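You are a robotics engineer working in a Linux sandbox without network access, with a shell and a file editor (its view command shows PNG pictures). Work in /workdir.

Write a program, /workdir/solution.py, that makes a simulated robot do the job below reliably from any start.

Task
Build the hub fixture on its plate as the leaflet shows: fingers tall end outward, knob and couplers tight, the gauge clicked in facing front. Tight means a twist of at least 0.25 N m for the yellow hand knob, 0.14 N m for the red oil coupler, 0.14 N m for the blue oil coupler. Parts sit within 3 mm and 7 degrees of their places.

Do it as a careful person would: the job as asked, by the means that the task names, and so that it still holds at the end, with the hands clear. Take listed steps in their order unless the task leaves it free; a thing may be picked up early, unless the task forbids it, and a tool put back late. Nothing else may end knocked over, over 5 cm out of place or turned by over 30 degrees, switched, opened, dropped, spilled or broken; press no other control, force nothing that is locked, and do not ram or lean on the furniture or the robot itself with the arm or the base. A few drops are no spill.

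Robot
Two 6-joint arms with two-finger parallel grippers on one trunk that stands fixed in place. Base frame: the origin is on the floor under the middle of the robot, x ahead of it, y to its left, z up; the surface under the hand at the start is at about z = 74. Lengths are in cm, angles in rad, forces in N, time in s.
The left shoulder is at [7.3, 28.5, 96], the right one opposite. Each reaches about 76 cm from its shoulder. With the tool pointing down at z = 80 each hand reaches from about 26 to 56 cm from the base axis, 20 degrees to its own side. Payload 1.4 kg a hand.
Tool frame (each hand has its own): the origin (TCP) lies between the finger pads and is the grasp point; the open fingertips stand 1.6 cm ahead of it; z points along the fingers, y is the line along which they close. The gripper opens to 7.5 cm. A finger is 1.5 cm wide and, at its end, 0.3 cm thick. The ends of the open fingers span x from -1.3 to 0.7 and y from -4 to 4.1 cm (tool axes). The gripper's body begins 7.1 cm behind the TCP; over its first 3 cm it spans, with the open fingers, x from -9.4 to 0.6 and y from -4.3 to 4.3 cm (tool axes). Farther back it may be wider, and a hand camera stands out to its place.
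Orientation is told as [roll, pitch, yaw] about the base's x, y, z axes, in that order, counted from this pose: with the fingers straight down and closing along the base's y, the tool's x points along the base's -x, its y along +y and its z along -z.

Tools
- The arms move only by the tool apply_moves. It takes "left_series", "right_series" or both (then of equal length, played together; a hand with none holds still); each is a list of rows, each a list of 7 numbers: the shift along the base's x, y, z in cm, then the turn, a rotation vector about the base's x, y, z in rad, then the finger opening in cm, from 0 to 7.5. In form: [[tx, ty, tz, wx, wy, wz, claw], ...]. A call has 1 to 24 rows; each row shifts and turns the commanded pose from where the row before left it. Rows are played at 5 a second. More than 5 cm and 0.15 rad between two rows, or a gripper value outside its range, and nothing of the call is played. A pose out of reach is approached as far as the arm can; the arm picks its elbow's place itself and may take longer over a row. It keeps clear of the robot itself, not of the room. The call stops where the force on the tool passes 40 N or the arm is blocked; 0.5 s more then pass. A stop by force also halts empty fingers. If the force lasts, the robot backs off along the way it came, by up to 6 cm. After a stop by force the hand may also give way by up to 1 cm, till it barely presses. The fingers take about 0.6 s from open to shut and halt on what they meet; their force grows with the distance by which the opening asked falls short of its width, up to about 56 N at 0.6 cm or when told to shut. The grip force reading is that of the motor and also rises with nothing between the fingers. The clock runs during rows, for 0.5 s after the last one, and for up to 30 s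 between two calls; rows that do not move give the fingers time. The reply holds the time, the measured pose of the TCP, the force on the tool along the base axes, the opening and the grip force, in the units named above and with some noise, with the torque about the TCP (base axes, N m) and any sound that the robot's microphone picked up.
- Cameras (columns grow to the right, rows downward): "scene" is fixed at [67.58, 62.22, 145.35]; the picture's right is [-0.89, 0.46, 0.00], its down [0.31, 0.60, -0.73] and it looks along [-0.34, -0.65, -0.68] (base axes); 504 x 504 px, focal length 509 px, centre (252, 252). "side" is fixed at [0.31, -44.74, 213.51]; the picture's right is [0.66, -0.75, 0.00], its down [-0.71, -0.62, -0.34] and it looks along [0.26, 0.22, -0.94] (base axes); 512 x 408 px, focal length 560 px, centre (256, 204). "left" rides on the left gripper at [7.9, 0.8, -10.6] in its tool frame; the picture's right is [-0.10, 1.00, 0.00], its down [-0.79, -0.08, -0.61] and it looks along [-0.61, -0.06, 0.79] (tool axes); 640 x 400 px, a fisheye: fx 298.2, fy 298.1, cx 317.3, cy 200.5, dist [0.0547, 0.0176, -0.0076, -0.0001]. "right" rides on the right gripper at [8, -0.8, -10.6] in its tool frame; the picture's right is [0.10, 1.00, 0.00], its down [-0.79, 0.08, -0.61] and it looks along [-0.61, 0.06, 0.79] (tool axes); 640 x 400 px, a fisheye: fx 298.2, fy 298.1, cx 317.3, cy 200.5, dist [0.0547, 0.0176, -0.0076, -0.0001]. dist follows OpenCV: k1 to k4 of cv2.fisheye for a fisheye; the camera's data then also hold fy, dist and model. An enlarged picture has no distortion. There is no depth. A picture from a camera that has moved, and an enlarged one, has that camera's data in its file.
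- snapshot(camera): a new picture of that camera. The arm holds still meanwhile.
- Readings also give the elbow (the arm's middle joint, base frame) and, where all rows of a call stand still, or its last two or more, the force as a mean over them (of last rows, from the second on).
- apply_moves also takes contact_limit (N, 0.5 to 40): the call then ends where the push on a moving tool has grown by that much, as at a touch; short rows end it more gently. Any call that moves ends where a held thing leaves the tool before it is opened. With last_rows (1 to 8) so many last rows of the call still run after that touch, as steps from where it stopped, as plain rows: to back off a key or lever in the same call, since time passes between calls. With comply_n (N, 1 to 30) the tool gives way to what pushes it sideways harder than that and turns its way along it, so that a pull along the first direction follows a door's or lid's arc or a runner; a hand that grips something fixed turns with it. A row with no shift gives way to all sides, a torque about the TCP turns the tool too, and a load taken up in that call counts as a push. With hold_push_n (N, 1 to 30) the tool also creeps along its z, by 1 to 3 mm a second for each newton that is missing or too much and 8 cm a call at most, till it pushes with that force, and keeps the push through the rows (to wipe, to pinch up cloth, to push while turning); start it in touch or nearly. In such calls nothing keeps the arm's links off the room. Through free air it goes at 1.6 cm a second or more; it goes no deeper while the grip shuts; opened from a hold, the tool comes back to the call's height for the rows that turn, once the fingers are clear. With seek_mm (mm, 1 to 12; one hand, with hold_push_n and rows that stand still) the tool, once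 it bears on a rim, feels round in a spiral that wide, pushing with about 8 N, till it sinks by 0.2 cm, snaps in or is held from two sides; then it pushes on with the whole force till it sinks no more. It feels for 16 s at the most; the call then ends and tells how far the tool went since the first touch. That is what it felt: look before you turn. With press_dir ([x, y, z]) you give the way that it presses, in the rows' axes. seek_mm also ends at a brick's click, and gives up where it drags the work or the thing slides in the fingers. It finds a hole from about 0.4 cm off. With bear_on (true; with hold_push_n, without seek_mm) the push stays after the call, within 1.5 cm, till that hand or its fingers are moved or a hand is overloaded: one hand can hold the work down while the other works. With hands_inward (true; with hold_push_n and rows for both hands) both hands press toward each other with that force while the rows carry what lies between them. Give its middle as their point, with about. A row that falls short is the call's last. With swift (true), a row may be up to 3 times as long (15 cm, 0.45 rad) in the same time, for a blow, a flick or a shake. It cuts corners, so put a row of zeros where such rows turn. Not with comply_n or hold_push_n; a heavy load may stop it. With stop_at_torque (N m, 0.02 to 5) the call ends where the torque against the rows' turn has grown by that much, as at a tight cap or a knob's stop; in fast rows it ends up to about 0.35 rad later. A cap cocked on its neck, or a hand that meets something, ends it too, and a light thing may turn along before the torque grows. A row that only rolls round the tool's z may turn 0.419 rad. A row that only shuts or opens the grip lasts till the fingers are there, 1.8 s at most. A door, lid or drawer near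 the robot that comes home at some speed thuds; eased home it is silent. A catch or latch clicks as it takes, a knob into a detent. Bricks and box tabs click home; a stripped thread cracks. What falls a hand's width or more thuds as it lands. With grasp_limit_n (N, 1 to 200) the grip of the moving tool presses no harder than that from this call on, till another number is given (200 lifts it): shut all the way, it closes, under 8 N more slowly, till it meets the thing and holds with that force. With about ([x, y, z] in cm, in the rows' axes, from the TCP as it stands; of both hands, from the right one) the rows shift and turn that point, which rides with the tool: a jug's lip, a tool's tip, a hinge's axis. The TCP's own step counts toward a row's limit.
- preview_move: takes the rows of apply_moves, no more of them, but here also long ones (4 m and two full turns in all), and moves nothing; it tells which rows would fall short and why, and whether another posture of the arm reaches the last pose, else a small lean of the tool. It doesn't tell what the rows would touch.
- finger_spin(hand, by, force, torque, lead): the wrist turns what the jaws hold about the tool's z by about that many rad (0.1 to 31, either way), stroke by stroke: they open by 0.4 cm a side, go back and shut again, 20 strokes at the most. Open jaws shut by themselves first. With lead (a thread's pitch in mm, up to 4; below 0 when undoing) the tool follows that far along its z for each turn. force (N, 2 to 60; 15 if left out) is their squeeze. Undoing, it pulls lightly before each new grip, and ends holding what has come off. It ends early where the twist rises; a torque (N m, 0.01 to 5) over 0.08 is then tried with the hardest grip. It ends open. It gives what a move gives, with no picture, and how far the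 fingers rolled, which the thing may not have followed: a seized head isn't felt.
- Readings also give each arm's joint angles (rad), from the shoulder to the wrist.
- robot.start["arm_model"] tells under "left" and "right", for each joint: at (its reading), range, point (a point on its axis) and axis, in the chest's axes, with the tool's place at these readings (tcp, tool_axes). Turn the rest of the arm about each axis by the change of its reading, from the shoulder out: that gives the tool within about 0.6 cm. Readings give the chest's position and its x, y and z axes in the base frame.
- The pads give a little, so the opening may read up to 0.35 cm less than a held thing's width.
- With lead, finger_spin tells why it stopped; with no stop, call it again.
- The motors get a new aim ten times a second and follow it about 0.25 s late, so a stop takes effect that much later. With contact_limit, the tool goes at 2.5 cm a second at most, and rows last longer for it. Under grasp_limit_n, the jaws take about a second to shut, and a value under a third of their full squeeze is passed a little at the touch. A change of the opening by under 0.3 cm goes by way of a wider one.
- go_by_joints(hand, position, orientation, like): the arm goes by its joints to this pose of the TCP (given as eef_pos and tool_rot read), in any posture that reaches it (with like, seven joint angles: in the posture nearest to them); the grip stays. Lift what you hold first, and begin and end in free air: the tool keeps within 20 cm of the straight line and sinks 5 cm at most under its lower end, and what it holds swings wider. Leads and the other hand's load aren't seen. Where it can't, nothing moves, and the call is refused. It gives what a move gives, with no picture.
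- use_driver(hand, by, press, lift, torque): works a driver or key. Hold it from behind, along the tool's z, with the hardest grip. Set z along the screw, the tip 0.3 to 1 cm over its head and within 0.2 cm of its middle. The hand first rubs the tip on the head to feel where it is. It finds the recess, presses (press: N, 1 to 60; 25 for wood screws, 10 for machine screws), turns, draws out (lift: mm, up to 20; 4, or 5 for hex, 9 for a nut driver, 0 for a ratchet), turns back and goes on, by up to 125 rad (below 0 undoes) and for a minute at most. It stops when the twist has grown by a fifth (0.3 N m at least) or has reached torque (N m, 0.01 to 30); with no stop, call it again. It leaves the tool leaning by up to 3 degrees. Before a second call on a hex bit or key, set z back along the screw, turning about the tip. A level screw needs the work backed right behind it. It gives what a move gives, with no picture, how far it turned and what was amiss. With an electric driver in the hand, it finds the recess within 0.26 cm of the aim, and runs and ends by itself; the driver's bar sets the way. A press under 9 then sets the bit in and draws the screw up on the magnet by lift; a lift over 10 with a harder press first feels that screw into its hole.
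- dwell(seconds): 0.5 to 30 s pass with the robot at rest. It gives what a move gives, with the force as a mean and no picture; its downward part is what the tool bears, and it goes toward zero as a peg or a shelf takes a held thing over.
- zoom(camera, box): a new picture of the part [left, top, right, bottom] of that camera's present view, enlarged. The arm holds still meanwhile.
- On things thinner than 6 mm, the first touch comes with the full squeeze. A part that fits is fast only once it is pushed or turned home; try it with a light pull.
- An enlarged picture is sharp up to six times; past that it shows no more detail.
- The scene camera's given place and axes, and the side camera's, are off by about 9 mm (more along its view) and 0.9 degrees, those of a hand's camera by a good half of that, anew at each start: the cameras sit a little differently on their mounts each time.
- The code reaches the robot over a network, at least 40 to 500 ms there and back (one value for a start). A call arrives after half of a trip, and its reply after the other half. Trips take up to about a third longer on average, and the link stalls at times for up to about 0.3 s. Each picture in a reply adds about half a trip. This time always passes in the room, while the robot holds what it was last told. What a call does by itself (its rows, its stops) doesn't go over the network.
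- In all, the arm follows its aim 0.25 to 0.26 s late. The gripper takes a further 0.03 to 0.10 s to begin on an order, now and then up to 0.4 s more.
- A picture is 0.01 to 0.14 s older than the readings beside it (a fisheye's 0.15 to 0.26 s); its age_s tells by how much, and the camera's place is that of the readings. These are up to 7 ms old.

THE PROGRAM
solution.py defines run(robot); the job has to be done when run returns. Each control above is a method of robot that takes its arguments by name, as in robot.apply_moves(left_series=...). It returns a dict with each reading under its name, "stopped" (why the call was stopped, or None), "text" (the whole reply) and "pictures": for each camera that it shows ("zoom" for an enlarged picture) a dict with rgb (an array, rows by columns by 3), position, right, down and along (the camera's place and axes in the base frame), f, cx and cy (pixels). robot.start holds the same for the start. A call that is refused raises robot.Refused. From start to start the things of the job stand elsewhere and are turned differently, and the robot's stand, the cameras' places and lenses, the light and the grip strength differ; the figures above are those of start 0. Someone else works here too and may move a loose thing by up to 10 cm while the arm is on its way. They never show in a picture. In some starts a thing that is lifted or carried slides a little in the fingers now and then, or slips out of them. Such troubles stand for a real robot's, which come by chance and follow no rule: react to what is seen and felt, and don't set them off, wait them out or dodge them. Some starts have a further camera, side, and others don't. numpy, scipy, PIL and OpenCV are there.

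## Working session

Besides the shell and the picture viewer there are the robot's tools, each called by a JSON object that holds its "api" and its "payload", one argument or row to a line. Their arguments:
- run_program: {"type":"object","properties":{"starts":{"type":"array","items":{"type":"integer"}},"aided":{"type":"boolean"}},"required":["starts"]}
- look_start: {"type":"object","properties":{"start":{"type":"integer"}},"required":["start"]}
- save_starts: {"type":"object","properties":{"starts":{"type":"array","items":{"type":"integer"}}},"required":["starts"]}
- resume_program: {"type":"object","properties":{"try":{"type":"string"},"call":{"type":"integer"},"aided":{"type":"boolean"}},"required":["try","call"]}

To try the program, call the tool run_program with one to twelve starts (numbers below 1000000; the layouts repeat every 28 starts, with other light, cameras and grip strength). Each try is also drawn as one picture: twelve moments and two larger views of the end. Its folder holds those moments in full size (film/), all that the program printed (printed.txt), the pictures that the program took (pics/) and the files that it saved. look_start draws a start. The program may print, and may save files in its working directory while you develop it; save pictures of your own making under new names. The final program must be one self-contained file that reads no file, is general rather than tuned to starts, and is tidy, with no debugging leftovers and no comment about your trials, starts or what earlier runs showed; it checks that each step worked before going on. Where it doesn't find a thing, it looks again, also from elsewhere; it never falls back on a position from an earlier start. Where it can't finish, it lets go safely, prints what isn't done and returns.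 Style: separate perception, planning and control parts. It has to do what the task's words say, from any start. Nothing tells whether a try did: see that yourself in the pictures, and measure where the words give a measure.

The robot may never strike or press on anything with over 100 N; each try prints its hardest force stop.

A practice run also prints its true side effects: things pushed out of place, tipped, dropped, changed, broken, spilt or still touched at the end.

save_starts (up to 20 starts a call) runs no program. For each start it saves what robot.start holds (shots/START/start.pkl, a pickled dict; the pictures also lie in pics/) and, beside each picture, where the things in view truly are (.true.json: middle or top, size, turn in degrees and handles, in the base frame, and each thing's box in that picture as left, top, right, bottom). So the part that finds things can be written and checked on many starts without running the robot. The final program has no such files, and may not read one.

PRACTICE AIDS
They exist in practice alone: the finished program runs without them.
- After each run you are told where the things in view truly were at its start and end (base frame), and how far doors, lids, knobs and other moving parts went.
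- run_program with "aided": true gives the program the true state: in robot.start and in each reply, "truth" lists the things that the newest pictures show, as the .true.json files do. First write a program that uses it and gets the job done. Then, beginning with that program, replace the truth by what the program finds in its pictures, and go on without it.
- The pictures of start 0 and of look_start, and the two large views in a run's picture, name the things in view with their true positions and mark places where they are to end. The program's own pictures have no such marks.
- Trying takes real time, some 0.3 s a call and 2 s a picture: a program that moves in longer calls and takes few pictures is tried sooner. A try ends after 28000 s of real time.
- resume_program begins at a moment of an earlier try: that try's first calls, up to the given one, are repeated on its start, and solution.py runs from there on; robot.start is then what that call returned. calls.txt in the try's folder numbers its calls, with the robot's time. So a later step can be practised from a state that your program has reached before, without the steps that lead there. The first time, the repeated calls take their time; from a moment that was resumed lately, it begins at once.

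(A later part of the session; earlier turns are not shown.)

```bash
cd /workdir; cat src/b_models.py src/c_linkage.py
```

```text
# =============================================================================
# Models: the hand, the bench, the fixture and its parts
# =============================================================================

TABLE_Z = 74.0
OPEN = 7.5
PLATE_THICKNESS, MANIFOLD_HEIGHT, STUD_HEIGHT, RACK_HEIGHT = 2.0, 2.5, 9.4, 2.0
DISC_HEIGHT, BOSS_HEIGHT, POCKET_DEPTH, POCKET_MIDDLE = 1.6, 3.2, 1.0, 4.59
DOWEL_HOLES = [(2.105, -5.081), (-2.105, 5.081)]
PIN_HOLES = [(5.081, 2.105), (-5.081, -2.105)]
PORTS = {"red coupler": (-5.8, -14.5), "blue coupler": (0.0, -14.5), "gauge": (5.8, -14.5)}
RACK_SEATS = {"red coupler": 6.1, "blue coupler": 0.0, "gauge": -6.1}


def finger_outline(gap):
    """The edges of both of the gripper's fingers that stand out in the hand's camera."""
    shape = Shape(0.17)
    for sign in (1, -1):
        tip, knee, root, inner_tip, heel, back = (np.array([x, sign * (y + gap / 2), z]) for x, y, z in (
            (0.532, 0.268, 1.642), (0.508, 0.78, -1.127), (0.573, 2.46, -5.267),
            (0.321, 0.015, 1.806), (-1.29, -0.021, 0.844), (-4.426, 0.18, -2.721)))
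        for start, end in ((tip, knee), (knee, root), (inner_tip, heel), (heel, back), (tip, inner_tip)):
            shape.line(0.92 * start + 0.08 * end, 0.08 * start + 0.92 * end)
    return shape


@functools.lru_cache(maxsize=96)
def hand_shape(gap):
    """Fingers, gripper body and wrist in the tool frame."""
    shape = Shape(1.0)
    sections = [(1.8, 0.1, 0.5, 0.27), (0.84, -1.3, 0.55, 0.43), (-1.13, -3.05, 0.55, 0.8),
                (-2.72, -4.45, 0.57, 1.45), (-5.27, -8.0, 0.6, 2.46), (-7.1, -9.4, 0.6, 2.5)]
    for sign in (1, -1):
        loops = [[(back, sign * gap / 2, z), (front, sign * gap / 2, z), (front, sign * (gap / 2 + thick), z),
                  (back, sign * (gap / 2 + thick), z)] for z, back, front, thick in sections]
        for lower, upper in zip(loops, loops[1:]):
            shape.prism(lower, upper)
    shape.box(-9.4, 0.6, -4.3, 4.3, -8.7, -6.9).box(-9.0, -4.4, -3.5, 3.5, -11.3, -8.7)
    return shape.lathe((3.0, -19.0), (3.0, -8.7), frame=pose((-4.4, 0, 0)))


@functools.lru_cache(maxsize=64)
def hand_skin(gap):
    """Points on the hand and its camera, and the room that each of them should keep."""
    camera = Shape(1.0).box(7.0, 10.2, -2.0, 2.0, -13.0, -9.8).box(-1.5, 7.5, -1.3, 1.3, -12.4, -11.2)
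    points = np.vstack([solid.skin(0.35 if solid.corners[:, 2].min() > -3 else 1.0)
                        for solid in hand_shape(gap).solids + camera.solids])
    return points, np.interp(np.linalg.norm(points, axis=1), (2.5, 7, 14), (0.1, 0.3, 0.8))


def plate_shape():
    """The origin is the foot of the stud, x points away from the robot."""
    shape = Shape(0.4).box(-8.5, 8.5, -17, 9, -PLATE_THICKNESS, 0).box(-8, 8, -16.5, -12.5, 0, MANIFOLD_HEIGHT)
    shape.lathe((0.493, 0), (0.493, STUD_HEIGHT), rims=False).ring(0.395, STUD_HEIGHT)
    for x, y in DOWEL_HOLES:
        shape.ring(0.64, 0, upright(x, y, 0))
    for x, y in itertools.product((-7.3, 7.3), (-10, 7.8)):
        shape.ring(0.215, 0.125, upright(x, y, 0))
    for name, (x, y) in PORTS.items():
        for radius in (0.51,) if name == "gauge" else (0.52, 1.5, 1.82):
            shape.ring(radius, MANIFOLD_HEIGHT, upright(x, y, 0))
    return shape


def rack_shape(half_width, half_length, height, screws, holes=()):
    shape = Shape(0.4).box(-half_width, half_width, -half_length, half_length, 0, height)
    for sign in (1, -1):
        shape.ring(0.215, height + 0.12, upright(0, sign * screws, 0))
        for y in holes:
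            shape.ring(0.54, height, upright(0, sign * y, 0))
    return shape


def bar_shape(section, half_length):
    """A long bar along y, in pieces that stay convex in a fisheye's picture."""
    shape, cuts = Shape(5.0), np.linspace(-half_length, half_length, math.ceil(half_length / 7) + 1)
    for ends in zip(cuts, cuts[1:]):
        shape.prism(*([(x, y, z) for x, z in section] for y in ends))
    return shape


def leaflet_shape(half_width):
    """The origin is the middle of its front edge."""
    return bar_shape([(0, 0), (13.5, 26.5), (19, 0)], half_width)


def body_shape():
    shape = Shape(0.25).lathe((6.71, 0), (6.8, 0.09), (6.8, DISC_HEIGHT - 0.09), (6.71, DISC_HEIGHT))
    shape.lathe((2.4, DISC_HEIGHT), (2.4, BOSS_HEIGHT - 0.08), (2.32, BOSS_HEIGHT)).ring(1.54, BOSS_HEIGHT)
    for index in range(8):
        shape.loop(carry(upright(0, 0, DISC_HEIGHT, index * 45 * DEG),
                         [(2.98, -0.625, 0), (6.2, -0.625, 0), (6.2, 0.625, 0), (2.98, 0.625, 0)]))
    for holes, radius in ((DOWEL_HOLES, 0.63), (PIN_HOLES, 0.54)):
        for x, y in holes:
            shape.ring(radius, DISC_HEIGHT, upright(x, y, 0))
    return shape


def finger_shape():
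    """The tall end lies toward +x."""
    side = [(-1.55, 0), (1.55, 0), (1.55, 3.4), (0.48, 3.4), (-1.55, 1.52)]
    return Shape(0.14).prism(*([(x, y, z) for x, z in side] for y in (-0.59, 0.59)))


def knob_shape():
    corners = [(radius * math.cos(angle), radius * math.sin(angle)) for lobe in range(8)
               for radius, angle in ((2.075, (45 * lobe - 7.5) * DEG), (2.075, (45 * lobe + 7.5) * DEG),
                                     (1.975, (45 * lobe + 22.5) * DEG))]
    shape = Shape(0.15).lathe((0.9, 0), (0.9, 0.4), rims=False).lathe((1.99, 0.4), (1.99, 1.8), rims=False)
    return shape.ring(0.54, 1.8).loop([(x, y, 0.4) for x, y in corners]).loop([(x, y, 1.8) for x, y in corners])


def coupler_shape():
    """The origin lies under the hexagon; the threaded stem hangs below it."""
    shape = Shape(0.13).lathe((1.19, 0.85), (1.19, 2.68), (1.09, 2.78)).lathe((0.58, 2.78), (0.58, 3.6))
    return shape.lathe((1.25, 0), (1.25, 0.85), rims=False, walls=False).lathe((0.48, -0.9), (0.48, 0))


def gauge_shape():
    """The origin lies under the brass neck, the dial faces -x."""
    case = pose((0, 0, 4.1), about_y(math.pi / 2))
    shape = Shape(0.18).lathe((2.38, -1.05), (2.48, -0.95), (2.48, 0.9), (2.38, 1.0), frame=case)
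    shape.ring(2.19, -1.05, case).ring(0.21, -1.08, case)
    return shape.lathe((0.85, 0), (0.85, 1.8), rims=False).ring(0.85, 0).lathe((0.48, -1.5), (0.48, 0))


class Kind:
    """A sort of part: its shape, the turn about z after which it is the same again, and how it is held.

    The pads find it so wide along y and along x. Each purchase, the best first, tells at which x they take it
    and down to which z they reach.
    """

    def __init__(self, name, shape, colour, period, widths, purchases, force, weight=0.3, flips=False, mirrors=False):
        self.name, self.shape, self.colour, self.period = name, shape, colour, period
        self.widths, self.purchases, self.force, self.flips, self.mirrors = widths, purchases, force, flips, mirrors
        self.weight, corners = weight, shape.corners
        self.radius, self.height = np.linalg.norm(corners[:, :2], axis=1).max(), corners[:, 2].max()
        self.middle = np.array([0, 0, self.height / 2])
        self.skin = np.vstack([solid.skin(0.8) for solid in shape.solids])

    def coloured(self, frame):
        """The corners of what shows the part's own colour; polished sides mirror the table instead."""
        corners = carry(frame, self.shape.corners)
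        return corners[corners[:, 2] > corners[:, 2].mean()] if self.mirrors else corners

    def rests(self, standing):
        """Poses in which it can stand as it is to be fitted, or else rest otherwise, with its middle over the origin."""
        if standing:
            tips = [(np.eye(3), self.period)]
        elif self.period == FULL:
            tips = [(about_x(90 * DEG), FULL), (about_x(-90 * DEG), FULL), (about_y(90 * DEG), FULL)]
        else:
            tips = [(about_y(90 * DEG), math.pi if self.flips else FULL)]
            tips += [] if self.flips else [(about_x(math.pi), self.period)]
        for tip, period in tips:
            lift = -(self.shape.corners @ tip.T)[:, 2].min()
            base = pose((*-(tip @ self.middle)[:2], lift), tip)
            for yaw in np.arange(0, max(period, 0.01), min(20 * DEG, 0.8 / self.radius)):
                yield upright(0, 0, 0, yaw) @ base


ROUND, FULL = 0.0, 2 * math.pi
DOWEL = Kind("dowel", Shape(0.1).lathe((0.48, 0), (0.6, 0.12), (0.6, 2.68), (0.48, 2.8)),
             "steel", ROUND, (1.2, 1.2), [(0, 1.62)], 30, flips=True, mirrors=True)
BODY = Kind("body", body_shape(), "steel", math.pi, (4.8, 4.8), [(0, 1.85)], 200, 6.0)
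FINGER = Kind("finger", finger_shape(), "mauve", FULL, (1.18, 3.1), [(0.4, 1.35), (0.9, 2.0), (1.0, 2.4)], 30, 0.7)
PIN = Kind("pin", Shape(0.12).lathe((0.4, 0), (0.48, 0.08), (0.48, 0.87))
           .lathe((0.6, 0.87), (0.695, 0.97), (0.695, 3.58), (0.575, 3.7)),
           "yellow", ROUND, (1.39, 1.39), [(0, 1.9), (0, 2.6)], 30)
SPRING = Kind("spring", Shape(0.1).lathe((0.85, 0), (0.85, 2.2)).ring(0.555, 2.2),
              "red", ROUND, (1.7, 1.7), [(0, 1.15)], 15, flips=True)
COLLET = Kind("collet", Shape(0.16).lathe((1.49, 0), (1.49, 0.88)).lathe((2.3, 0.88), (2.3, 3.4)).ring(1.025, 3.4),
              "steel", ROUND, (4.6, 4.6), [(0, 1.7)], 30, 1.5, mirrors=True)
CONE = Kind("cone", Shape(0.15).lathe((0.9, 0), (1.9, 1.15), (1.9, 2.05), (1.4, 2.4)).ring(0.59, 2.4),
            "black", ROUND, (3.8, 3.8), [(0, 1.15)], 25, 0.8, mirrors=True)
KNOB = Kind("knob", knob_shape(), "yellow", 45 * DEG, (4.13, 4.13), [(0, 0.35)], 200)
RED_COUPLER = Kind("red coupler", coupler_shape(), "red", ROUND, (2.5, 2.5), [(0, 0.9)], 200, 0.7)
BLUE_COUPLER = Kind("blue coupler", coupler_shape(), "blue", ROUND, (2.5, 2.5), [(0, 0.9)], 200, 0.7)
GAUGE = Kind("gauge", gauge_shape(), "steel", FULL, (4.96, 2.05), [(0, 3.1)], 200, 1.5)

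PLATE = plate_shape()
RACK = rack_shape(1.6, 9.35, RACK_HEIGHT, 8.2)
SPARE_RACK = rack_shape(1.8, 9.55, 1.5, 8.75, (2.25, 6.75))
LEAFLET = leaflet_shape(20.7)
BEAM = bar_shape([(-20, 80.5), (16.5, 80.5), (16.5, 85.3), (-20, 85.3)], 42.5)
BENCH_PLAN = {"rack": (RACK, -14.85, -25.55), "spare rack": (SPARE_RACK, -15.55, 0.75),
              "leaflet": (leaflet_shape(38), 15, 0)}
TABLE_SPAN = np.array([(-23.4, -68.0), (45.5, 60.5)])


DOWEL_DEPTH, PIN_DEPTH, RECESS_FLOOR = 1.4, 0.9, 2.4
SEATS = {
    DOWEL: [pose((x, y, -DOWEL_DEPTH)) for x, y in DOWEL_HOLES],
    BODY: [pose()],
    FINGER: [upright(0, 0, DISC_HEIGHT - POCKET_DEPTH, index * 45 * DEG) @ pose((POCKET_MIDDLE, 0, 0))
             for index in (0, 1, 7, 2, 6, 3, 5, 4)],
    PIN: [pose((x, y, DISC_HEIGHT - PIN_DEPTH)) for x, y in PIN_HOLES],
    SPRING: [pose((0, 0, RECESS_FLOOR))],
    COLLET: [pose((0, 0, RECESS_FLOOR))],
    CONE: [pose((0, 0, 4.7))],
    KNOB: [pose((0, 0, 7.1))],
    **{kind: [pose((*PORTS[kind.name], MANIFOLD_HEIGHT))] for kind in (RED_COUPLER, BLUE_COUPLER, GAUGE)}}
RIMS = {DOWEL: [DOWEL_DEPTH], BODY: [STUD_HEIGHT, 2.8 - DOWEL_DEPTH], FINGER: [POCKET_DEPTH], PIN: [PIN_DEPTH],
        SPRING: [STUD_HEIGHT - RECESS_FLOOR], COLLET: [STUD_HEIGHT - RECESS_FLOOR, BOSS_HEIGHT - RECESS_FLOOR],
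        CONE: [STUD_HEIGHT - 4.7], KNOB: [STUD_HEIGHT - 7.1], RED_COUPLER: [0.9], BLUE_COUPLER: [0.9], GAUGE: [1.5]}
TIGHT, PITCH = {KNOB: 0.25, RED_COUPLER: 0.14, BLUE_COUPLER: 0.14}, 0.15
COUNTS = {kind: len(seats) for kind, seats in SEATS.items()}


# =============================================================================
# The arm's linkage, and what its readings leave out
# =============================================================================

TOOL_DOWN = np.diag([-1.0, 1.0, -1.0])
UPPER_ARM, FOREARM, FOREARM_BEND = 26.4, math.hypot(24.5, 6), math.atan2(6, 24.5)
WRIST_LINK, WRIST_TO_TCP = 7.42, np.array([4.4, 0.0, 16.61])
JOINT_LOW = np.array([-2.0, -1.53, FOREARM_BEND + 0.25, -1.535, 0.04, -2.059])
JOINT_HIGH = np.array([2.2, 2.05, 2.9, 1.535, 3.10, 2.059])
JOINT_STIFFNESS = np.array([80.0, 80.0, 80.0, 10.0, 10.0, 10.0])
JOINT_MIDDLE = np.array([0.5, 0.4, 1.5, 1.0, 1.57, 0.0])

OFFSETS, GAINS, PLAY, FOOT, MOUNT = slice(0, 6), slice(6, 12), slice(12, 14), slice(14, 20), slice(20, 26)
ERROR_SPREAD = np.r_[0.025, 0.015, 0.015, 0.06, 0.04, 0.05, [0.008] * 6, 0.003, 0.003,
                     0.3, 0.3, 0.8, 0.007, 0.012, 0.001, 0.5, 0.5, 0.7, [0.008] * 3]
UNEXPLAINED = np.array([0.05] * 3 + [0.002] * 3)


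class Linkage:
    """Maps joint readings to the pose that the robot tells, and to the pose that the tool truly has."""

    def __init__(self, side, told_mount):
        self.mirror = 1.0 if side == "right" else -1.0
        self.shoulder = np.array([6.0, -30.0 * self.mirror, 96.0])
        self.told_mount = told_mount
        self.mount_information, self.mount_seen = np.zeros((6, 6)), np.zeros(6)
        self.adopt(np.zeros(len(ERROR_SPREAD)))

    def adopt(self, errors):
        self.errors = errors
        self.mount = self.told_mount @ twist(errors[MOUNT])
        self.foot = pose(self.shoulder) @ twist(errors[FOOT]) @ pose(-self.shoulder)
        self.unfoot = inverse(self.foot)

    def told_pose(self, joints):
        upper, fore, link = joints[1], joints[1] + joints[2] - FOREARM_BEND, joints[1:4].sum()
        out = 2 + UPPER_ARM * math.sin(upper) + FOREARM * math.sin(fore) + WRIST_LINK * math.sin(link)
        up = UPPER_ARM * math.cos(upper) + FOREARM * math.cos(fore) + WRIST_LINK * math.cos(link)
        heading = about_z(self.mirror * joints[0])
        rotation = (heading @ about_y(link - math.pi) @ about_x(self.mirror * (math.pi / 2 - joints[4]))
                    @ about_z(-self.mirror * joints[5]) @ TOOL_DOWN)
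        return pose(self.shoulder + heading @ (out, 0, up) + rotation @ WRIST_TO_TCP, rotation)

    def told_joints(self, tool):
        """The joints for a told pose; an arm that is too short comes out stretched."""
        x, y, z = tool[:3, 3] - tool[:3, :3] @ WRIST_TO_TCP - self.shoulder
        heading = math.atan2(y, x)
        wrist = about_z(-heading) @ tool[:3, :3] @ TOOL_DOWN
        pitch, roll = math.atan2(wrist[0, 2], wrist[2, 2]), math.asin(min(1, max(-1, -wrist[1, 2])))
        out, up = math.hypot(x, y) - 2 + WRIST_LINK * math.sin(pitch), z + WRIST_LINK * math.cos(pitch)
        fold = (out * out + up * up - UPPER_ARM ** 2 - FOREARM ** 2) / (2 * UPPER_ARM * FOREARM)
        fold = math.acos(min(1, max(-1, fold)))
        upper = math.atan2(out, up) - math.atan2(FOREARM * math.sin(fold), UPPER_ARM + FOREARM * math.cos(fold))
        elbow = fold + FOREARM_BEND
        return np.array([self.mirror * heading, upper, elbow, pitch + math.pi - upper - elbow,
                         math.pi / 2 - self.mirror * roll, -self.mirror * math.atan2(wrist[1, 0], wrist[1, 1])])

    def limbs(self, joints):
        """Middles of balls of about 5 cm radius that hold the forearm and the wrist."""
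        angles = np.array([joints[1], joints[1] + joints[2] - FOREARM_BEND, joints[1:4].sum()])
        axes = np.c_[np.sin(angles), 0 * angles, np.cos(angles)]
        elbow, fore, wrist = np.cumsum(axes * [[UPPER_ARM], [FOREARM], [WRIST_LINK]], axis=0) + (2, 0, 0)
        motor = wrist + 5 * np.array([-axes[2, 2], 0, axes[2, 0]])
        return self.shoulder + np.vstack([np.linspace(elbow, fore, 4), wrist, motor]) @ about_z(
            self.mirror * joints[0]).T

    def give(self, joints, point, force):
        """How far the joint commands must lead for a point of the tool to exert a force (N)."""
        here = carry(self.told_pose(joints), point)
        levers = np.array([carry(self.told_pose(joints + step), point) - here for step in 1e-4 * np.eye(6)]) / 1e-2
        return levers @ force / JOINT_STIFFNESS

    def _slack(self, joints):
        """How far each joint truly stands from its reading; the wrist's play follows the hand's weight."""
        pitch, roll = joints[1:4].sum() - math.pi, joints[4] - math.pi / 2
        loads = np.array([math.sin(pitch), math.sin(roll) * math.cos(pitch)])
        slack = self.errors[OFFSETS] + self.errors[GAINS] * (joints - JOINT_MIDDLE)
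        slack[3:5] += self.errors[PLAY] * np.tanh(loads / 0.05)
        return slack

    def tool(self, joints):
        return self.foot @ self.told_pose(joints + self._slack(joints))

    def camera(self, joints):
        return self.tool(joints) @ self.mount

    def joints(self, tool):
        """The readings at which the tool truly has this pose."""
        true = self.told_joints(self.unfoot @ tool)
        return true - self._slack(true - self._slack(true - self.errors[OFFSETS]))


def joint_margin(joints):
    return min((joints - JOINT_LOW).min(), (JOINT_HIGH - joints).min())


class Sighting:
    """The plate's pose in a hand camera's frame, with the joint readings at that moment."""

    def __init__(self, linkage, joints, local, information):
        self.linkage, self.joints, self.local = linkage, joints, local
        doubt = np.linalg.inv(information + 1e-3 * np.eye(6)) + np.diag(UNEXPLAINED ** 2)
        self.weight = np.linalg.cholesky(np.linalg.inv(doubt)).T

    def miss(self, plate):
        return self.weight @ twist_of(inverse(self.linkage.camera(self.joints) @ self.local) @ plate)


def calibrate(linkages, sightings, plate, rounds=3):
    """Adjust the linkages' errors and the plate's place until all sightings agree; gives the plate."""
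    size, nudge = len(ERROR_SPREAD), 1e-5
    for _ in range(rounds):
        normal, pull = 1e-3 * np.eye(len(linkages) * size + 3), np.zeros(len(linkages) * size + 3)
        for index, linkage in enumerate(linkages):
            own, errors = np.arange(index * size, (index + 1) * size), linkage.errors
            normal[own, own] += ERROR_SPREAD ** -2
            pull[own] -= errors / ERROR_SPREAD ** 2
            normal[np.ix_(own[MOUNT], own[MOUNT])] += linkage.mount_information
            pull[own[MOUNT]] += linkage.mount_information @ (linkage.mount_seen - errors[MOUNT])
            seen = [sighting for sighting in sightings if sighting.linkage is linkage]
            if not seen:
                continue
            misses = np.array([sighting.miss(plate) for sighting in seen])
            columns = []
            for step in nudge * np.eye(size + 3):
                linkage.adopt(errors + step[:size])
                moved = plate @ upright(step[-3], step[-2], 0, step[-1])
                columns.append((np.array([sighting.miss(moved) for sighting in seen]) - misses).ravel() / nudge)
            linkage.adopt(errors)
            squares = (misses ** 2).sum(axis=1)
            weights = np.repeat(1 / (1 + squares / max(12, 2 * np.median(squares))), 6)
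            slopes, used = np.array(columns), np.r_[own, -3, -2, -1]
            normal[np.ix_(used, used)] += (slopes * weights) @ slopes.T
            pull[used] -= (slopes * weights) @ misses.ravel()
        step = np.linalg.solve(normal, pull)
        for index, linkage in enumerate(linkages):
            linkage.adopt(linkage.errors + step[index * size:(index + 1) * size])
        plate = plate @ upright(step[-3], step[-2], 0, step[-1])
    return plate
```

```bash
cd /workdir; cat src/d_edges.py src/e_scene.py
```

```text
# =============================================================================
# Perception: pictures and the fitting of shapes to their edges
# =============================================================================

class View:
    """One picture with its lens and the camera's pose in the room."""

    def __init__(self, picture, frame=None):
        self.rgb = np.ascontiguousarray(picture["rgb"])
        self.height, self.width = self.rgb.shape[:2]
        self.focal = np.array([picture["f"], picture.get("fy", picture["f"])])
        self.centre = np.array([picture["cx"], picture["cy"]]) - 0.5
        self.distortion = picture.get("dist")
        self.given = pose(picture["position"], Rotation.from_matrix(np.column_stack(
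            [picture["right"], picture["down"], picture["along"]])).as_matrix())
        self.frame = self.given if frame is None else frame
        self.linkage, self.joints, self.gap, self.screens, self.table_hues = None, None, OPEN, [], None
        self.forget()

    def forget(self):
        """Drop what can be worked out from the picture again."""
        self._tone, self._hues, self._grains = None, None, {}

    @property
    def tone(self):
        if self._tone is None:
            self._tone = cv2.GaussianBlur(np.log(self.rgb.astype(np.float32) + 24), (0, 0), 0.8)
        return self._tone

    @property
    def hues(self):
        """Green over red, blue over green, and brightness, each as a logarithm."""
        if self._hues is None:
            red, green, blue = cv2.split(cv2.GaussianBlur(np.log(self.rgb.astype(np.float32) + 4), (0, 0), 0.8))
            self._hues = np.stack([green - red, blue - green, green])
        return self._hues

    def paint(self, colour):
        """How surely each pixel has this colour, judged against the light that the teal table shows."""
        green, blue, bright = self.hues + (np.float32((0.42, 0.04, 0)) - self.table_hues)[:, None, None]
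        margins = {
            "table": lambda: [(0.14 - np.abs(green - 0.42)) / 0.06, (0.1 - np.abs(blue - 0.04)) / 0.04],
            "steel": lambda: [(0.29 - green) / 0.14, (green + 0.04) / 0.04, (blue + 0.02) / 0.04, (bright + 1.2) / 0.3],
            "mauve": lambda: [(0.28 - green) / 0.12, (green + 0.4) / 0.1, (blue - 0.065) / 0.03],
            "pink": lambda: [(-0.02 - green) / 0.04, (green + 0.3) / 0.1, (blue - 0.07) / 0.03],
            "black": lambda: [(0.3 - green) / 0.1, (green + 0.3) / 0.1, (0.1 - blue) / 0.04, (-0.7 - bright) / 0.3],
            "yellow": lambda: [(-0.3 - blue) / 0.15, (green + 0.7) / 0.1],
            "red": lambda: [(-0.4 - green) / 0.2, (blue + 0.3) / 0.1],
            "blue": lambda: [(green - 0.6) / 0.2, (blue - 0.25) / 0.1]}[colour]()
        return np.clip(0.5 + functools.reduce(np.minimum, margins), 0, 1)

    def cover(self, things, margin):
        """A mask of the hand and of these shapes in their frames, grown by so many pixels."""
        mask, to_camera = np.zeros((self.height, self.width), np.uint8), inverse(self.frame)
        for shape, frame in self.screens + [(shape, to_camera @ frame) for shape, frame in things]:
            for solid in shape.solids:
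                points = carry(frame, solid.outline)
                points = points[points[:, 2] > 0.15 * np.linalg.norm(points, axis=1)]
                if len(points) > 2:
                    cv2.fillConvexPoly(mask, cv2.convexHull(self.pixels(points).round().astype(np.int32)), 1)
        return cv2.dilate(mask, cv2.getStructuringElement(cv2.MORPH_ELLIPSE, (2 * margin + 1,) * 2)) > 0

    def scale_at(self, point):
        """Pixels per centimetre."""
        return self.focal[0] / np.linalg.norm(point - self.frame[:3, 3])

    def locate(self):
        """Take a hand camera's pose, and the hand's place in its picture, from the arm's calibration."""
        self.frame = self.linkage.camera(self.joints)
        self.screens = [(hand_shape(round(self.gap, 1)), inverse(self.linkage.mount))]

    def _bend(self, angle):
        k, square = self.distortion, angle * angle
        return angle * (1 + square * (k[0] + square * (k[1] + square * (k[2] + square * k[3]))))

    def pixels(self, points):
        """Where points given in the camera's own frame appear."""
        flat = points[..., :2]
        if self.distortion is None:
            return flat / np.maximum(points[..., 2:], 1e-3) * self.focal + self.centre
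        radius = np.maximum(np.linalg.norm(flat, axis=-1, keepdims=True), 1e-9)
        angle = np.minimum(np.arctan2(radius, points[..., 2:]), 1.4)
        return flat / radius * self._bend(angle) * self.focal + self.centre

    def project(self, points):
        return self.pixels(carry(inverse(self.frame), points))

    def rays(self, pixels):
        flat = (np.asarray(pixels, float) - self.centre) / self.focal
        if self.distortion is None:
            local = unit(np.concatenate([flat, np.ones_like(flat[..., :1])], axis=-1))
        else:
            radius = np.maximum(np.linalg.norm(flat, axis=-1, keepdims=True), 1e-9)
            angles = np.linspace(0, 1.4, 300)
            angle = np.interp(radius, self._bend(angles), angles)
            local = np.concatenate([flat / radius * np.sin(angle), np.cos(angle)], axis=-1)
        return local @ self.frame[:3, :3].T

    def on_level(self, pixels, z):
        """The points at height z that the pixels show."""
        rays, eye = self.rays(pixels), self.frame[:3, 3]
        return eye + rays * (z - eye[2]) / np.minimum(rays[..., 2:], -0.02)

    def inside(self, pixels, border=3):
        within = ((pixels >= border) & (pixels < np.array([self.width, self.height]) - border)).all(axis=-1)
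        if self.distortion is not None:
            within &= np.linalg.norm((pixels - self.centre) / self.focal, axis=-1) < 1.15
        return within

    def screened(self, points, others=(), margin=0.12):
        """Which points (camera frame) lie behind the hand or behind the other things."""
        hidden = np.zeros(len(points), bool)
        to_camera = inverse(self.frame)
        for shape, frame in self.screens + [(shape, to_camera @ frame) for shape, frame in others]:
            back = inverse(frame)
            hidden |= shape.hides(back[:3, 3], carry(back, points), margin)
        return hidden

    @staticmethod
    def sample(image, pixels):
        pixels = pixels.astype(np.float32)
        return cv2.remap(image, pixels[..., 0], pixels[..., 1], cv2.INTER_LINEAR,
                         borderMode=cv2.BORDER_REPLICATE)

    def grain(self, shrink):
        """Strength and doubled direction of the edges in the picture made smaller by this factor."""
        if shrink not in self._grains:
            small = cv2.resize(self.tone, None, fx=1 / shrink, fy=1 / shrink, interpolation=cv2.INTER_AREA)
            small = cv2.GaussianBlur(small, (0, 0), 0.7)
            x, y = (cv2.Sobel(small, cv2.CV_32F, *order, scale=0.125) for order in ((1, 0), (0, 1)))
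            self._grains[shrink] = cv2.merge([sum(cv2.split(x * x - y * y)), sum(cv2.split(2 * x * y))])
        return self._grains[shrink]

    def crossings(self, pixels, normals, reach, keep=4):
        """Offsets and strengths of the clearest edges that cross each normal."""
        steps = np.arange(-reach - 2, reach + 3.0)
        sideways = normals[:, ::-1] * (1, -1)
        line = pixels[:, None] + steps[None, :, None] * normals[:, None]
        profile = sum(self.sample(self.tone, line + side * sideways[:, None]) for side in (-2, -1, 0, 1, 2)) / 5
        change = np.linalg.norm(profile[:, 2:] - profile[:, :-2], axis=2)
        before, middle, after = change[:, :-2], change[:, 1:-1], change[:, 2:]
        peak = (middle >= before) & (middle > after) & (middle > 0.035)
        offsets = steps[2:-2] + 0.5 * (before - after) / np.minimum(before + after - 2 * middle, -1e-6)
        strengths = np.where(peak, middle, 0)
        best = np.argsort(-strengths, axis=1)[:, :keep]
        return np.take_along_axis(offsets, best, 1), np.take_along_axis(strengths, best, 1)


def seen_edges(view, shape, local, others=()):
    """The visible edge points of a shape that has the pose local in the camera's frame."""
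    points, tangents, seen = shape.edges(inverse(local)[:3, 3])
    placed = carry(local, points)
    pixels = view.pixels(placed)
    along = view.pixels(carry(local, points + 0.01 * tangents)) - pixels
    seen &= view.inside(pixels) & (placed[:, 2] > 1)
    seen[seen] = ~view.screened(placed[seen], others)
    return points[seen], pixels[seen], unit(along[seen])[:, ::-1] * (1, -1), seen


def edge_slopes(view, local, points, normals):
    """Pixels of the points, and how they move along the normals with a twist of the shape."""
    pixels = view.pixels(carry(local, points))
    placed = carry(local, points)
    slide = np.stack([((view.pixels(placed + 0.01 * axis) - pixels) * normals).sum(axis=1) / 0.01
                      for axis in local[:3, :3].T], axis=1)
    return pixels, np.hstack([slide, np.cross(points, slide)])


class Fit:
    """A fitted pose in the room, the share of edges that bear it out, and its information matrix."""

    def __init__(self, frame, support=0.0, count=0, information=None):
        self.frame, self.support, self.count, self.information = frame, support, count, information


def fit_shape(view, shape, guess, spread, reaches=(8, 4, 3), others=(), prior=None):
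    """Move a shape onto the picture's edges; spread tells how far each twist axis may stray from the prior."""
    local = inverse(view.frame) @ guess
    anchor = inverse(view.frame) @ (guess if prior is None else prior)
    stiffness = np.diag(np.asarray(spread, float) ** -2) if np.ndim(spread) == 1 else spread
    for reach in reaches:
        points, origin, normals, _ = seen_edges(view, shape, local, others)
        if len(points) < 8:
            return Fit(guess)
        offsets, strengths = view.crossings(origin, normals, reach)
        clarity = strengths / (strengths + 0.12)
        for width in (0.6 * reach, 0.45 * reach, 0.3 * reach, 0.3 * reach):
            width = max(width, 0.7)
            pixels, slopes = edge_slopes(view, local, points, normals)
            misses = offsets - ((pixels - origin) * normals).sum(axis=1)[:, None]
            votes = clarity * np.exp(-0.5 * (misses / width) ** 2)
            best = votes.argmax(axis=1)[:, None]
            miss, vote = np.take_along_axis(misses, best, 1)[:, 0], np.take_along_axis(votes, best, 1)[:, 0]
            weights = vote / (2.0 * width) ** 2
            information = slopes.T @ (slopes * weights[:, None])
            pull = slopes.T @ (weights * miss) - stiffness @ twist_of(inverse(anchor) @ local)
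            local = local @ twist(np.linalg.solve(information + stiffness, pull))
    return Fit(view.frame @ local, float(np.mean((np.abs(miss) < 1.2) & (vote > 0))), len(points), information)


def filling(view, paint, corners, shifts=np.zeros((1, 2))):
    """For each shift in pixels, the mean paint inside the corners' outline, and that just around it."""
    hull = cv2.convexHull(view.project(corners).astype(np.float32))[:, 0]
    hull = np.vstack([hull, hull[:1]])
    lengths = np.r_[0, np.cumsum(np.linalg.norm(np.diff(hull, axis=0), axis=1))]
    rim = np.stack([np.interp(np.linspace(0, lengths[-1], 24, endpoint=False), lengths, axis) for axis in hull.T], 1)
    middle = rim.mean(axis=0)
    inner = np.vstack([middle + share * (rim[::step] - middle) for share, step in ((0.8, 1), (0.5, 2), (0.2, 6))])
    outer = rim + unit(rim - middle) * max(2.5, 0.2 * view.scale_at(corners[0]))
    return np.array([view.sample(paint, points + shifts[:, None]).mean(axis=1) for points in (inner, outer)])


def slide_shape(view, shape, guess, radius, others=(), level=True, paint=None, coloured=None):
    """Shift a shape, level or across the line of sight, by up to radius to where it suits the picture best."""
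    points, pixels, normals, _ = seen_edges(view, shape, inverse(view.frame) @ guess, others)
    if len(points) < 8:
        return guess, 0.0
    keep = np.linspace(0, len(points) - 1, min(len(points), 130)).astype(int)
    middle = carry(guess, points.mean(axis=0))
    reach = radius * view.scale_at(middle)
    shrink = int(max(1, round(reach / 14)))
    steps = np.arange(-round(reach / shrink), round(reach / shrink) + 1)
    shifts = np.stack(np.meshgrid(steps, steps), axis=-1).reshape(-1, 2)
    shifts = shifts[np.linalg.norm(shifts, axis=1) <= steps[-1] + 0.5]
    grain = view.sample(view.grain(shrink), (pixels[keep] + 0.5) / shrink - 0.5 + shifts[:, None])
    x, y = normals[keep].T.astype(np.float32)
    across = np.sqrt(np.maximum(grain[..., 0] * (x * x - y * y) + grain[..., 1] * (2 * x * y), 0))
    scores = (across / (across + 0.04)).mean(axis=1)
    if paint is not None:
        scores = scores + (0.6, -0.6) @ filling(view, paint, coloured, shrink * shifts)
    target = view.project(middle) + shrink * shifts[scores.argmax()]
    eye = view.frame[:3, 3]
    moved = view.on_level(target, middle[2]) if level else eye + np.linalg.norm(middle - eye) * view.rays(target)
    return shifted(guess, moved - middle), float(scores.max())


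# =============================================================================
# The scene as far as it is known
# =============================================================================

class Thing:
    """A shape at its place in the room; a part also has a kind, and the grips that have failed on it."""

    def __init__(self, shape, frame, kind=None):
        self.shape, self.kind, self.fitted, self.failed = shape, kind, False, []
        self.move(frame)

    def move(self, frame):
        corners = carry(frame, self.shape.corners)
        self.frame, self.back, self.low, self.high = frame, inverse(frame), corners.min(axis=0), corners.max(axis=0)

    @property
    def middle(self):
        return (self.low + self.high) / 2


class Scene:
    def __init__(self):
        self.fixed, self.parts = {"beam": Thing(BEAM, np.eye(4))}, []

    @property
    def plate(self):
        return self.fixed["plate"].frame

    def set_plate(self, frame):
        """Put the plate at this pose, and the things around it where they belong on the bench."""
        self.fixed["plate"] = Thing(PLATE, frame)
        for name, (shape, x, y) in BENCH_PLAN.items():
            self.fixed[name] = Thing(shape, frame @ pose((x, y, -PLATE_THICKNESS)))

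    def things(self, skip=()):
        return [thing for thing in [*self.fixed.values(), *self.parts] if thing not in skip]

    def assembly(self, frame):
        """The plate and the fitted parts as one shape in this frame, and the things that do not belong to it."""
        shape, members = Shape(1.0), [self.fixed["plate"]] + [part for part in self.parts if part.fitted]
        for member in members:
            shape.add(member.shape, inverse(frame) @ member.frame)
        return shape, self.outlines(members + [self.fixed["beam"]])

    def open_seats(self, kind):
        taken = [part.frame[:3, 3] for part in self.parts if part.kind is kind and part.fitted]
        return [seat for seat in self.plate @ SEATS[kind]
                if all(np.linalg.norm(seat[:3, 3] - place) > 1 for place in taken)]

    def level_at(self, view, pixel):
        """The height of the flat surface on which a part rests that shows at this pixel."""
        others = [part for part in self.parts if part.kind is not BODY] + [self.fixed["beam"], self.fixed["leaflet"]]
        for level in TABLE_Z + np.array([PLATE_THICKNESS + MANIFOLD_HEIGHT, PLATE_THICKNESS + DISC_HEIGHT, RACK_HEIGHT, 1.5]):
            below = view.on_level(pixel, level + 0.7) - 0.8 * UP
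            if self.room(below[None], np.zeros(1), others) < 0:
                return level
        return TABLE_Z

    def loose(self, kind):
        return [part for part in self.parts if part.kind is kind and not part.fitted]

    def room(self, points, wanted, skip=(), enough=2.0):
        """The least distance from the points to anything, less what each wants; at most enough."""
        room = min(enough, (points[:, 2] - wanted).min() - TABLE_Z)
        low, high = (points - wanted[:, None]).min(axis=0), (points + wanted[:, None]).max(axis=0)
        for thing in self.things(skip):
            if max((thing.low - high).max(), (low - thing.high).max()) < room:
                near = points[:, 2] - wanted < thing.high[2] + room
                room = thing.shape.room(carry(thing.back, points[near]), wanted[near], room)
        return room

    def outlines(self, skip=()):
        return [(thing.shape, thing.frame) for thing in self.things(skip)]

    def on_table(self, points, margin):
        local = carry(inverse(self.plate), points)[..., :2]
        return ((local > TABLE_SPAN[0] + margin) & (local < TABLE_SPAN[1] - margin)).all(axis=-1)

    def screens(self, view, point, skip=(), width=3.0):
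        """The things that may stand between a camera and what lies within width of a point."""
        eye = view.frame[:3, 3]
        line = np.linspace(point, eye, 25)
        return [(thing.shape, thing.frame) for thing in self.things([*skip, self.fixed["beam"]])
                if np.maximum(thing.low - line, line - thing.high).max(axis=1).min() < width]

    def admit(self, part):
        """Take in a part unless something else is in its place."""
        core = carry(part.frame, part.kind.middle + 0.6 * (part.kind.skin - part.kind.middle))
        free = self.room(core, np.zeros(len(core))) > 0
        if free:
            self.parts.append(part)
        return free

    def hidden(self, eye, points, skip=(), margin=0.1):
        hidden = np.zeros(len(points), bool)
        for thing in self.things(skip):
            hidden |= thing.shape.hides(carry(thing.back, eye), carry(thing.back, points), margin)
        return hidden
```

```bash
cd /workdir; cat src/f_finding.py src/g_planning.py
```

```text
# =============================================================================
# Perception: finding the plate and the parts
# =============================================================================

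def table_hues(view, earlier):
    """The table's colour in this camera, if the picture shows enough of it."""
    hues = view.hues[:, ::3, ::3]
    teal = (hues[0] > 0.18) & (np.abs(hues[1]) < 0.3) & (hues[2] > 3.8)
    return np.median(hues[:, teal], axis=1) if teal.mean() > 0.2 else earlier


def find_plate(view):
    """Fit the plate where a grey patch of its size lies amid the table's colour; gives the best fit."""
    step, best = 0.5, Fit(None)
    grid = np.stack(np.meshgrid(np.arange(10, 90, step), np.arange(-60, 50, step), indexing="ij"), axis=-1)
    pixels = view.project(np.dstack([grid, np.full(grid.shape[:2], TABLE_Z + PLATE_THICKNESS)]))
    paint = np.where(view.cover([], 3), 0, view.paint("steel") - view.paint("table"))
    plan = view.sample(paint.astype(np.float32), pixels) * view.inside(pixels)
    inner, outer = (cv2.boxFilter(plan, -1, (round(width / step), round(depth / step)), normalize=False)
                    for depth, width in ((17, 26), (24, 33)))
    scores = 2 * inner - outer
    middle = grid[np.unravel_index(scores.argmax(), scores.shape)]
    for yaw in (0, -0.1, 0.1):
        guess = upright(*middle, TABLE_Z + PLATE_THICKNESS, yaw) @ pose((0, 4, 0))
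        fit = fit_shape(view, PLATE, slide_shape(view, PLATE, guess, 2.5)[0], [2, 2, 2, 0.06, 0.06, 0.1],
                        (16, 12, 8, 4, 3))
        best = max(best, fit, key=lambda fit: fit.support)
    return best


def measure_mount(view, tool):
    """Learn from the gripper's fingers in the picture how the camera sits on the hand."""
    view.screens, linkage = [], view.linkage
    fit = fit_shape(view, finger_outline(view.gap), tool, [0.6] * 3 + [0.008] * 3, (40, 24, 16, 8, 4, 3))
    note(view, "mount", [(finger_outline(view.gap), fit.frame)], fit.support)  #D
    if fit.support > 0.6:
        mount = inverse(fit.frame) @ view.frame
        slopes = np.stack([twist_of(mount @ twist(-step) @ inverse(mount)) for step in 1e-4 * np.eye(6)], 1) / 1e-4
        linkage.mount_seen = twist_of(inverse(linkage.told_mount) @ mount)
        linkage.mount_information = 0.3 * slopes.T @ fit.information @ slopes


def stiffness_in(frame, spreads):
    """A prior for a twist in this frame, from spreads along and about the axes that the frame is given in."""
    axes = np.kron(np.eye(2), frame[:3, :3])
    return axes.T @ np.diag(np.array(spreads) ** -2.0) @ axes


def level_stiffness(frame, shift, height, lean, yaw):
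    return stiffness_in(frame, [shift, shift, height, lean, lean, yaw])


def reaches_for(view, point, distance):
    """How far in pixels to look for edges, round by round, when a shape may be off by the distance."""
    return [reach for reach in (48, 24, 12, 6) if reach < distance * view.scale_at(point)] + [4, 3]


def fit_held(view, kind, held, others=()):
    """Fit a part between the pads. It may have slid down or swung about the line along which they close."""
    tool, best = view.linkage.tool(view.joints), Fit(None)
    stiffness = stiffness_in(held, [0.1, 0.06, 0.1, 0.006, 0.03, 0.01])
    stiffness[:3, :3] = level_stiffness(tool @ held, 0.06, 0.12, 1, 1)[:3, :3]
    for swing, slide in itertools.product((0, -0.15, 0.15, -0.3, 0.3), (0, 0.25, 0.5, 0.8, -0.25)):
        guess = shifted(tool @ turned(held, about_y(swing), TIP), -slide * UP)
        fit = fit_shape(view, kind.shape, guess, stiffness, reaches_for(view, guess[:3, 3], 0.3), others)
        if best.frame is None or fit.support > best.support + 0.06:
            best = fit
        if best.support > 0.68:
            break
    return best


def lookalikes(scene, colour, skip=()):
    """The known things that may show this colour."""
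    vivid = colour in ("yellow", "red", "blue", "pink")
    return [(thing.shape, thing.frame) for thing in scene.things(skip) if not vivid or thing is scene.fixed.get("leaflet")
            or thing.kind and colour in (thing.kind.colour, {GAUGE: "yellow", FINGER: "pink"}.get(thing.kind))]


def unexplained(view, scene, colour, skip=()):
    """The paint of a colour, undecided where the hand or a known thing that may have this colour is."""
    margin = round(max(3, 0.35 * view.scale_at(view.on_level(view.centre, TABLE_Z))))
    return np.where(view.cover(lookalikes(scene, colour, skip), margin), np.float32(0.5), view.paint(colour))


def match_part(view, scene, kind, guesses, radius, paint, skip=()):
    """Fit the best few of the guessed resting poses; gives a score from 0 to 1 and the pose."""
    others = scene.screens(view, guesses[0][:3, 3], skip, kind.radius + radius)
    slid = sorted((slide_shape(view, kind.shape, guess, radius, others, True, paint, kind.coloured(guess))
                   for guess in guesses), key=lambda entry: -entry[1])
    best, reaches = (0.0, guesses[0]), reaches_for(view, guesses[0][:3, 3], 0.45)
    telling = (paint != 0.5).astype(np.float32)
    for guess, _ in slid[:4]:
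        spin = 0.001 if kind.period == ROUND and lean_of(guess) < 0.1 else 0.15
        fit = fit_shape(view, kind.shape, guess, level_stiffness(guess, 0.3, 0.03, 0.003, spin), reaches, others)
        shown = min(1.0, fit.count / (0.3 * len(kind.shape.points)))
        (inside, around), decided = (filling(view, image, kind.coloured(fit.frame))[:, 0] for image in (paint, telling))
        score = shown * (fit.support + inside - around) / (1 + max(0.2, decided.mean()))
        best = max(best, (score, fit.frame), key=lambda entry: entry[0])
    return (best[0], turn_by_holes(view, best[1])) if kind is BODY else best


def hole_radius(view, frame, hole):
    """The radius of the dark core of a hole in the body's top, or None if it is not in plain sight."""
    radii, angles = np.arange(0.025, 0.9, 0.05), np.arange(24) * 15 * DEG
    rings = np.dstack([hole + radii[:, None, None] * np.c_[np.cos(angles), np.sin(angles)], np.full((18, 24), DISC_HEIGHT)])
    points, eye = carry(inverse(view.frame) @ frame, rings), carry(inverse(frame), view.frame[:3, 3])
    pixels = view.pixels(points)
    if (not view.inside(pixels).all() or view.screened(points[-1]).any()
            or BODY.shape.hides(eye, rings[-1] + 0.15 * UP, 0.1).any()):
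        return None
    reds = view.sample(view.tone, pixels)[..., 0]
    around, core = np.median(reds[-2:]), np.median(reds[4:8])
    dark = (reds[8:15] < (around + core) / 2).mean(axis=1)
    return 0.4 + 0.05 * dark.sum() if around - core > 0.12 else None


def turn_by_holes(view, frame):
    """The body looks alike after a quarter turn, but its dowel holes are wider than its pin holes."""
    radii = [hole_radius(view, frame, hole) for hole in DOWEL_HOLES + PIN_HOLES]
    log("holes", [radius and round(float(radius), 3) for radius in radii])  #D
    evidence = sum(sign * (radius - 0.54) for sign, radius in zip((1, 1, -1, -1), radii) if radius)
    return frame @ upright(0, 0, 0, math.pi / 2) if evidence < -0.02 else frame


def rests_at(view, pixel, kind, standing, level):
    """The resting poses of a kind on this level whose middle shows at the pixel."""
    return [shifted(rest, (*view.on_level(pixel, level + carry(rest, kind.middle)[2])[:2], level))
            for rest in kind.rests(standing)]


def seeds(view, scene, colour, free, reach):
    """The innermost pixel and the area in cm2 of each patch of a colour in the free part of the picture."""
    paint = (view.paint(colour) > 0.7) & free
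    _, labels, stats, _ = cv2.connectedComponentsWithStats(paint.astype(np.uint8))
    depth = cv2.distanceTransform(np.pad(paint, 1).astype(np.uint8), cv2.DIST_L2, 3)[1:-1, 1:-1]
    for index in np.flatnonzero(stats[1:, cv2.CC_STAT_AREA] >= 12) + 1:
        left, top, width, height, area = stats[index]
        window = np.s_[top:top + height, left:left + width]
        inner = np.where(labels[window] == index, depth[window], 0)
        rows, columns = np.nonzero(inner >= 0.8 * inner.max())
        pixel = np.array([left + columns[len(rows) // 2], top + rows[len(rows) // 2]], float)
        point = view.on_level(pixel, TABLE_Z + 2)
        if (inner.max() > 1.5 and view.inside(pixel, 6) and scene.on_table(point, 0.3)
                and np.linalg.norm(point - view.frame[:3, 3]) < reach):
            yield pixel, area / view.scale_at(point) ** 2


def identify(view, scene, pixel, kinds, skip=()):
    """The kind and the resting pose that explain the patch at this pixel best, with their score."""
    paint, best = unexplained(view, scene, kinds[0].colour, skip), (0.0, None, None)
    for standing in (True, False):
        for kind in (kind for kind in kinds if standing or kind is not BODY):
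            rests = rests_at(view, pixel, kind, standing, scene.level_at(view, pixel))
            score, frame = match_part(view, scene, kind, rests, 0.6 * kind.radius + 1.0, paint, skip)
            best = max(best, (score - 0.05 * (not standing), frame, kind), key=lambda entry: entry[0])
        if best[0] > 0.78:
            break
    return best


def strange_patches(view, scene, kinds, reach):
    """Patches within reach of the camera that nothing known explains, each with the kinds that it may be of."""
    for colour in ("yellow", "red", "blue", "mauve", "black", "steel"):
        telltale = "pink" if colour == "mauve" else colour
        if any(kind.colour == colour for kind in kinds):
            free = ~view.cover(lookalikes(scene, telltale), 4)
            for pixel, area in sorted(seeds(view, scene, telltale, free, reach), key=lambda seed: -seed[1]):
                if not view.cover(lookalikes(scene, telltale), 3)[int(pixel[1]), int(pixel[0])]:
                    yield pixel, [kind for kind in kinds if kind.colour == colour
                                  and 0.25 * kind.radius ** 2 < area < 5 * kind.radius * max(kind.radius, kind.height)]


def find_leaflet(views, scene):
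    """The leaflet's pose, from where behind the plate no view shows bare table."""
    step = 0.5
    grid = np.stack(np.meshgrid(np.arange(0, 50, step), np.arange(-60, 60, step), indexing="ij"), axis=-1)
    points = carry(scene.plate, np.dstack([grid, np.full(grid.shape[:2], -PLATE_THICKNESS)]))
    bare = np.zeros(grid.shape[:2], np.float32)
    for view in views:
        pixels = view.project(points)
        near = view.inside(pixels) & (np.linalg.norm(points - view.frame[:3, 3], axis=2) < 60)
        bare += near * view.sample(view.paint("table"), pixels)
        view.forget()
    bare, best = np.minimum(bare / 2, 1), (-np.inf, None)
    rim = np.array([(0, y, -1, 0) for y in range(-20, 21)]
                   + [(x, 20.5 * sign, 0, sign) for x in range(1, 14) for sign in (1, -1)])
    spots = grid[16:60, 60:180].reshape(-1, 2)
    for yaw in np.arange(-24, 25, 2) * DEG:
        inner, outer = ((spots[:, None] + (rim[:, :2] + side * rim[:, 2:]) @ about_z(yaw)[:2, :2].T - grid[0, 0]) / step
                        for side in (-0.8, 0.8))
        scores = (View.sample(bare, outer[..., ::-1]) - View.sample(bare, inner[..., ::-1])).mean(axis=1)
        best = max(best, (scores.max(), upright(*spots[scores.argmax()], -PLATE_THICKNESS, yaw)),
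                   key=lambda entry: entry[0])
    log("leaflet", best[0], best[1][:2, 3], yaw_of(best[1]) / DEG)  #D
    return scene.plate @ best[1] if best[0] > 0.4 else None


# =============================================================================
# Planning: postures, routes and viewpoints
# =============================================================================

CAMERA_TILT = 37.6 * DEG
PARKED = np.array([-0.35, -0.25, 1.6, 1.5, 1.57, 0.0])


def tool_pose(position, yaw, tilt=0.0):
    """Fingers down, their back toward yaw, their tips swung that way by tilt."""
    return pose(position, about_z(yaw) @ about_y(-tilt) @ TOOL_DOWN)


def posture_room(scene, linkage, joints, gap, load=None, skip=(), enough=2.0):
    """The room that is left around the arm, the hand and its load (points in the tool frame)."""
    tool = linkage.tool(joints)
    points, wanted = hand_skin(round(gap * 2 + 0.49) / 2)
    room = scene.room(carry(tool, points), wanted, skip, enough)
    if load is not None:
        room = scene.room(carry(tool, load), np.zeros(len(load)), skip, room)
    limbs = linkage.limbs(joints)
    return scene.room(limbs, np.full(len(limbs), 5.0), skip, room)


def joint_line(start, end, step=0.1):
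    return list(np.linspace(start, end, 1 + max(1, math.ceil(np.abs(end - start).max() / step)))[1:])


def plan_route(scene, linkage, start, goal, gap, load=None, skip=()):
    """A joint path that rises as far as it must to keep clear of everything; else the one with most room."""
    def raised(joints, height):
        tool = linkage.tool(joints)
        inward = unit((linkage.shoulder - tool[:3, 3]) * (1, 1, 0))
        for share in (0, 0.2, 0.4, 0.7):
            higher = linkage.joints(shifted(tool, height * (UP + share * inward)))
            if joint_margin(higher) > 0:
                return higher
        return np.clip(joints - (0, height / 50, 0, 0, 0, 0), JOINT_LOW, JOINT_HIGH)

    def room(joints):
        return posture_room(scene, linkage, joints, gap, load, skip, 2.5)

    wanted, best = min(2.5, room(start), room(goal)) - 0.2, (-np.inf, None)
    for height in (0, 4, 8, 13, 19):
        corners = [start, raised(start, height), raised(goal, height), goal] if height else [start, goal]
        path = sum((joint_line(*leg) for leg in zip(corners, corners[1:])), [])
        least = min(room(joints) for before, after in zip([start] + path, path)
                    for joints in ((before + after) / 2, after))
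        if least >= wanted:
            return path
        best = max(best, (least, path), key=lambda entry: entry[0])
    return best[1]


def plan_view(scene, linkage, target, distance, elevation, swing, gap=OPEN, skip=()):
    """Joints for a clear look at the target: as nearly as may be from this elevation and this far off the arm's heading."""
    heading = math.atan2(*(target - linkage.shoulder)[1::-1])
    choices = itertools.product(np.arange(-12, 13) * 15 * DEG, np.arange(35, 106, 10) * DEG, (1.0, 1.25, 0.85))
    for turn_by, rise, scale in sorted(choices, key=lambda choice: abs(choice[0] - swing)
                                       + 2.5 * abs(choice[1] - elevation) + 2 * abs(choice[2] - 1)):
        azimuth = heading + turn_by
        eye = target + scale * distance * about_z(azimuth) @ (-math.cos(rise), 0, math.sin(rise))
        tool = tool_pose((0, 0, 0), azimuth, math.pi / 2 - rise - CAMERA_TILT + 20 * DEG)
        tool = shifted(tool, eye - carry(tool, linkage.mount[:3, 3]))
        joints = linkage.joints(tool)
        if (joint_margin(joints) > 0.08 and tool[2, 3] > TABLE_Z + 10
                and np.linalg.norm((tool[:3, 3] - linkage.shoulder)[:2]) > 20
                and not scene.hidden(eye, target[None], skip)[0]
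                and posture_room(scene, linkage, joints, gap, enough=2.5) >= 2.5):
            return joints
    return None
```

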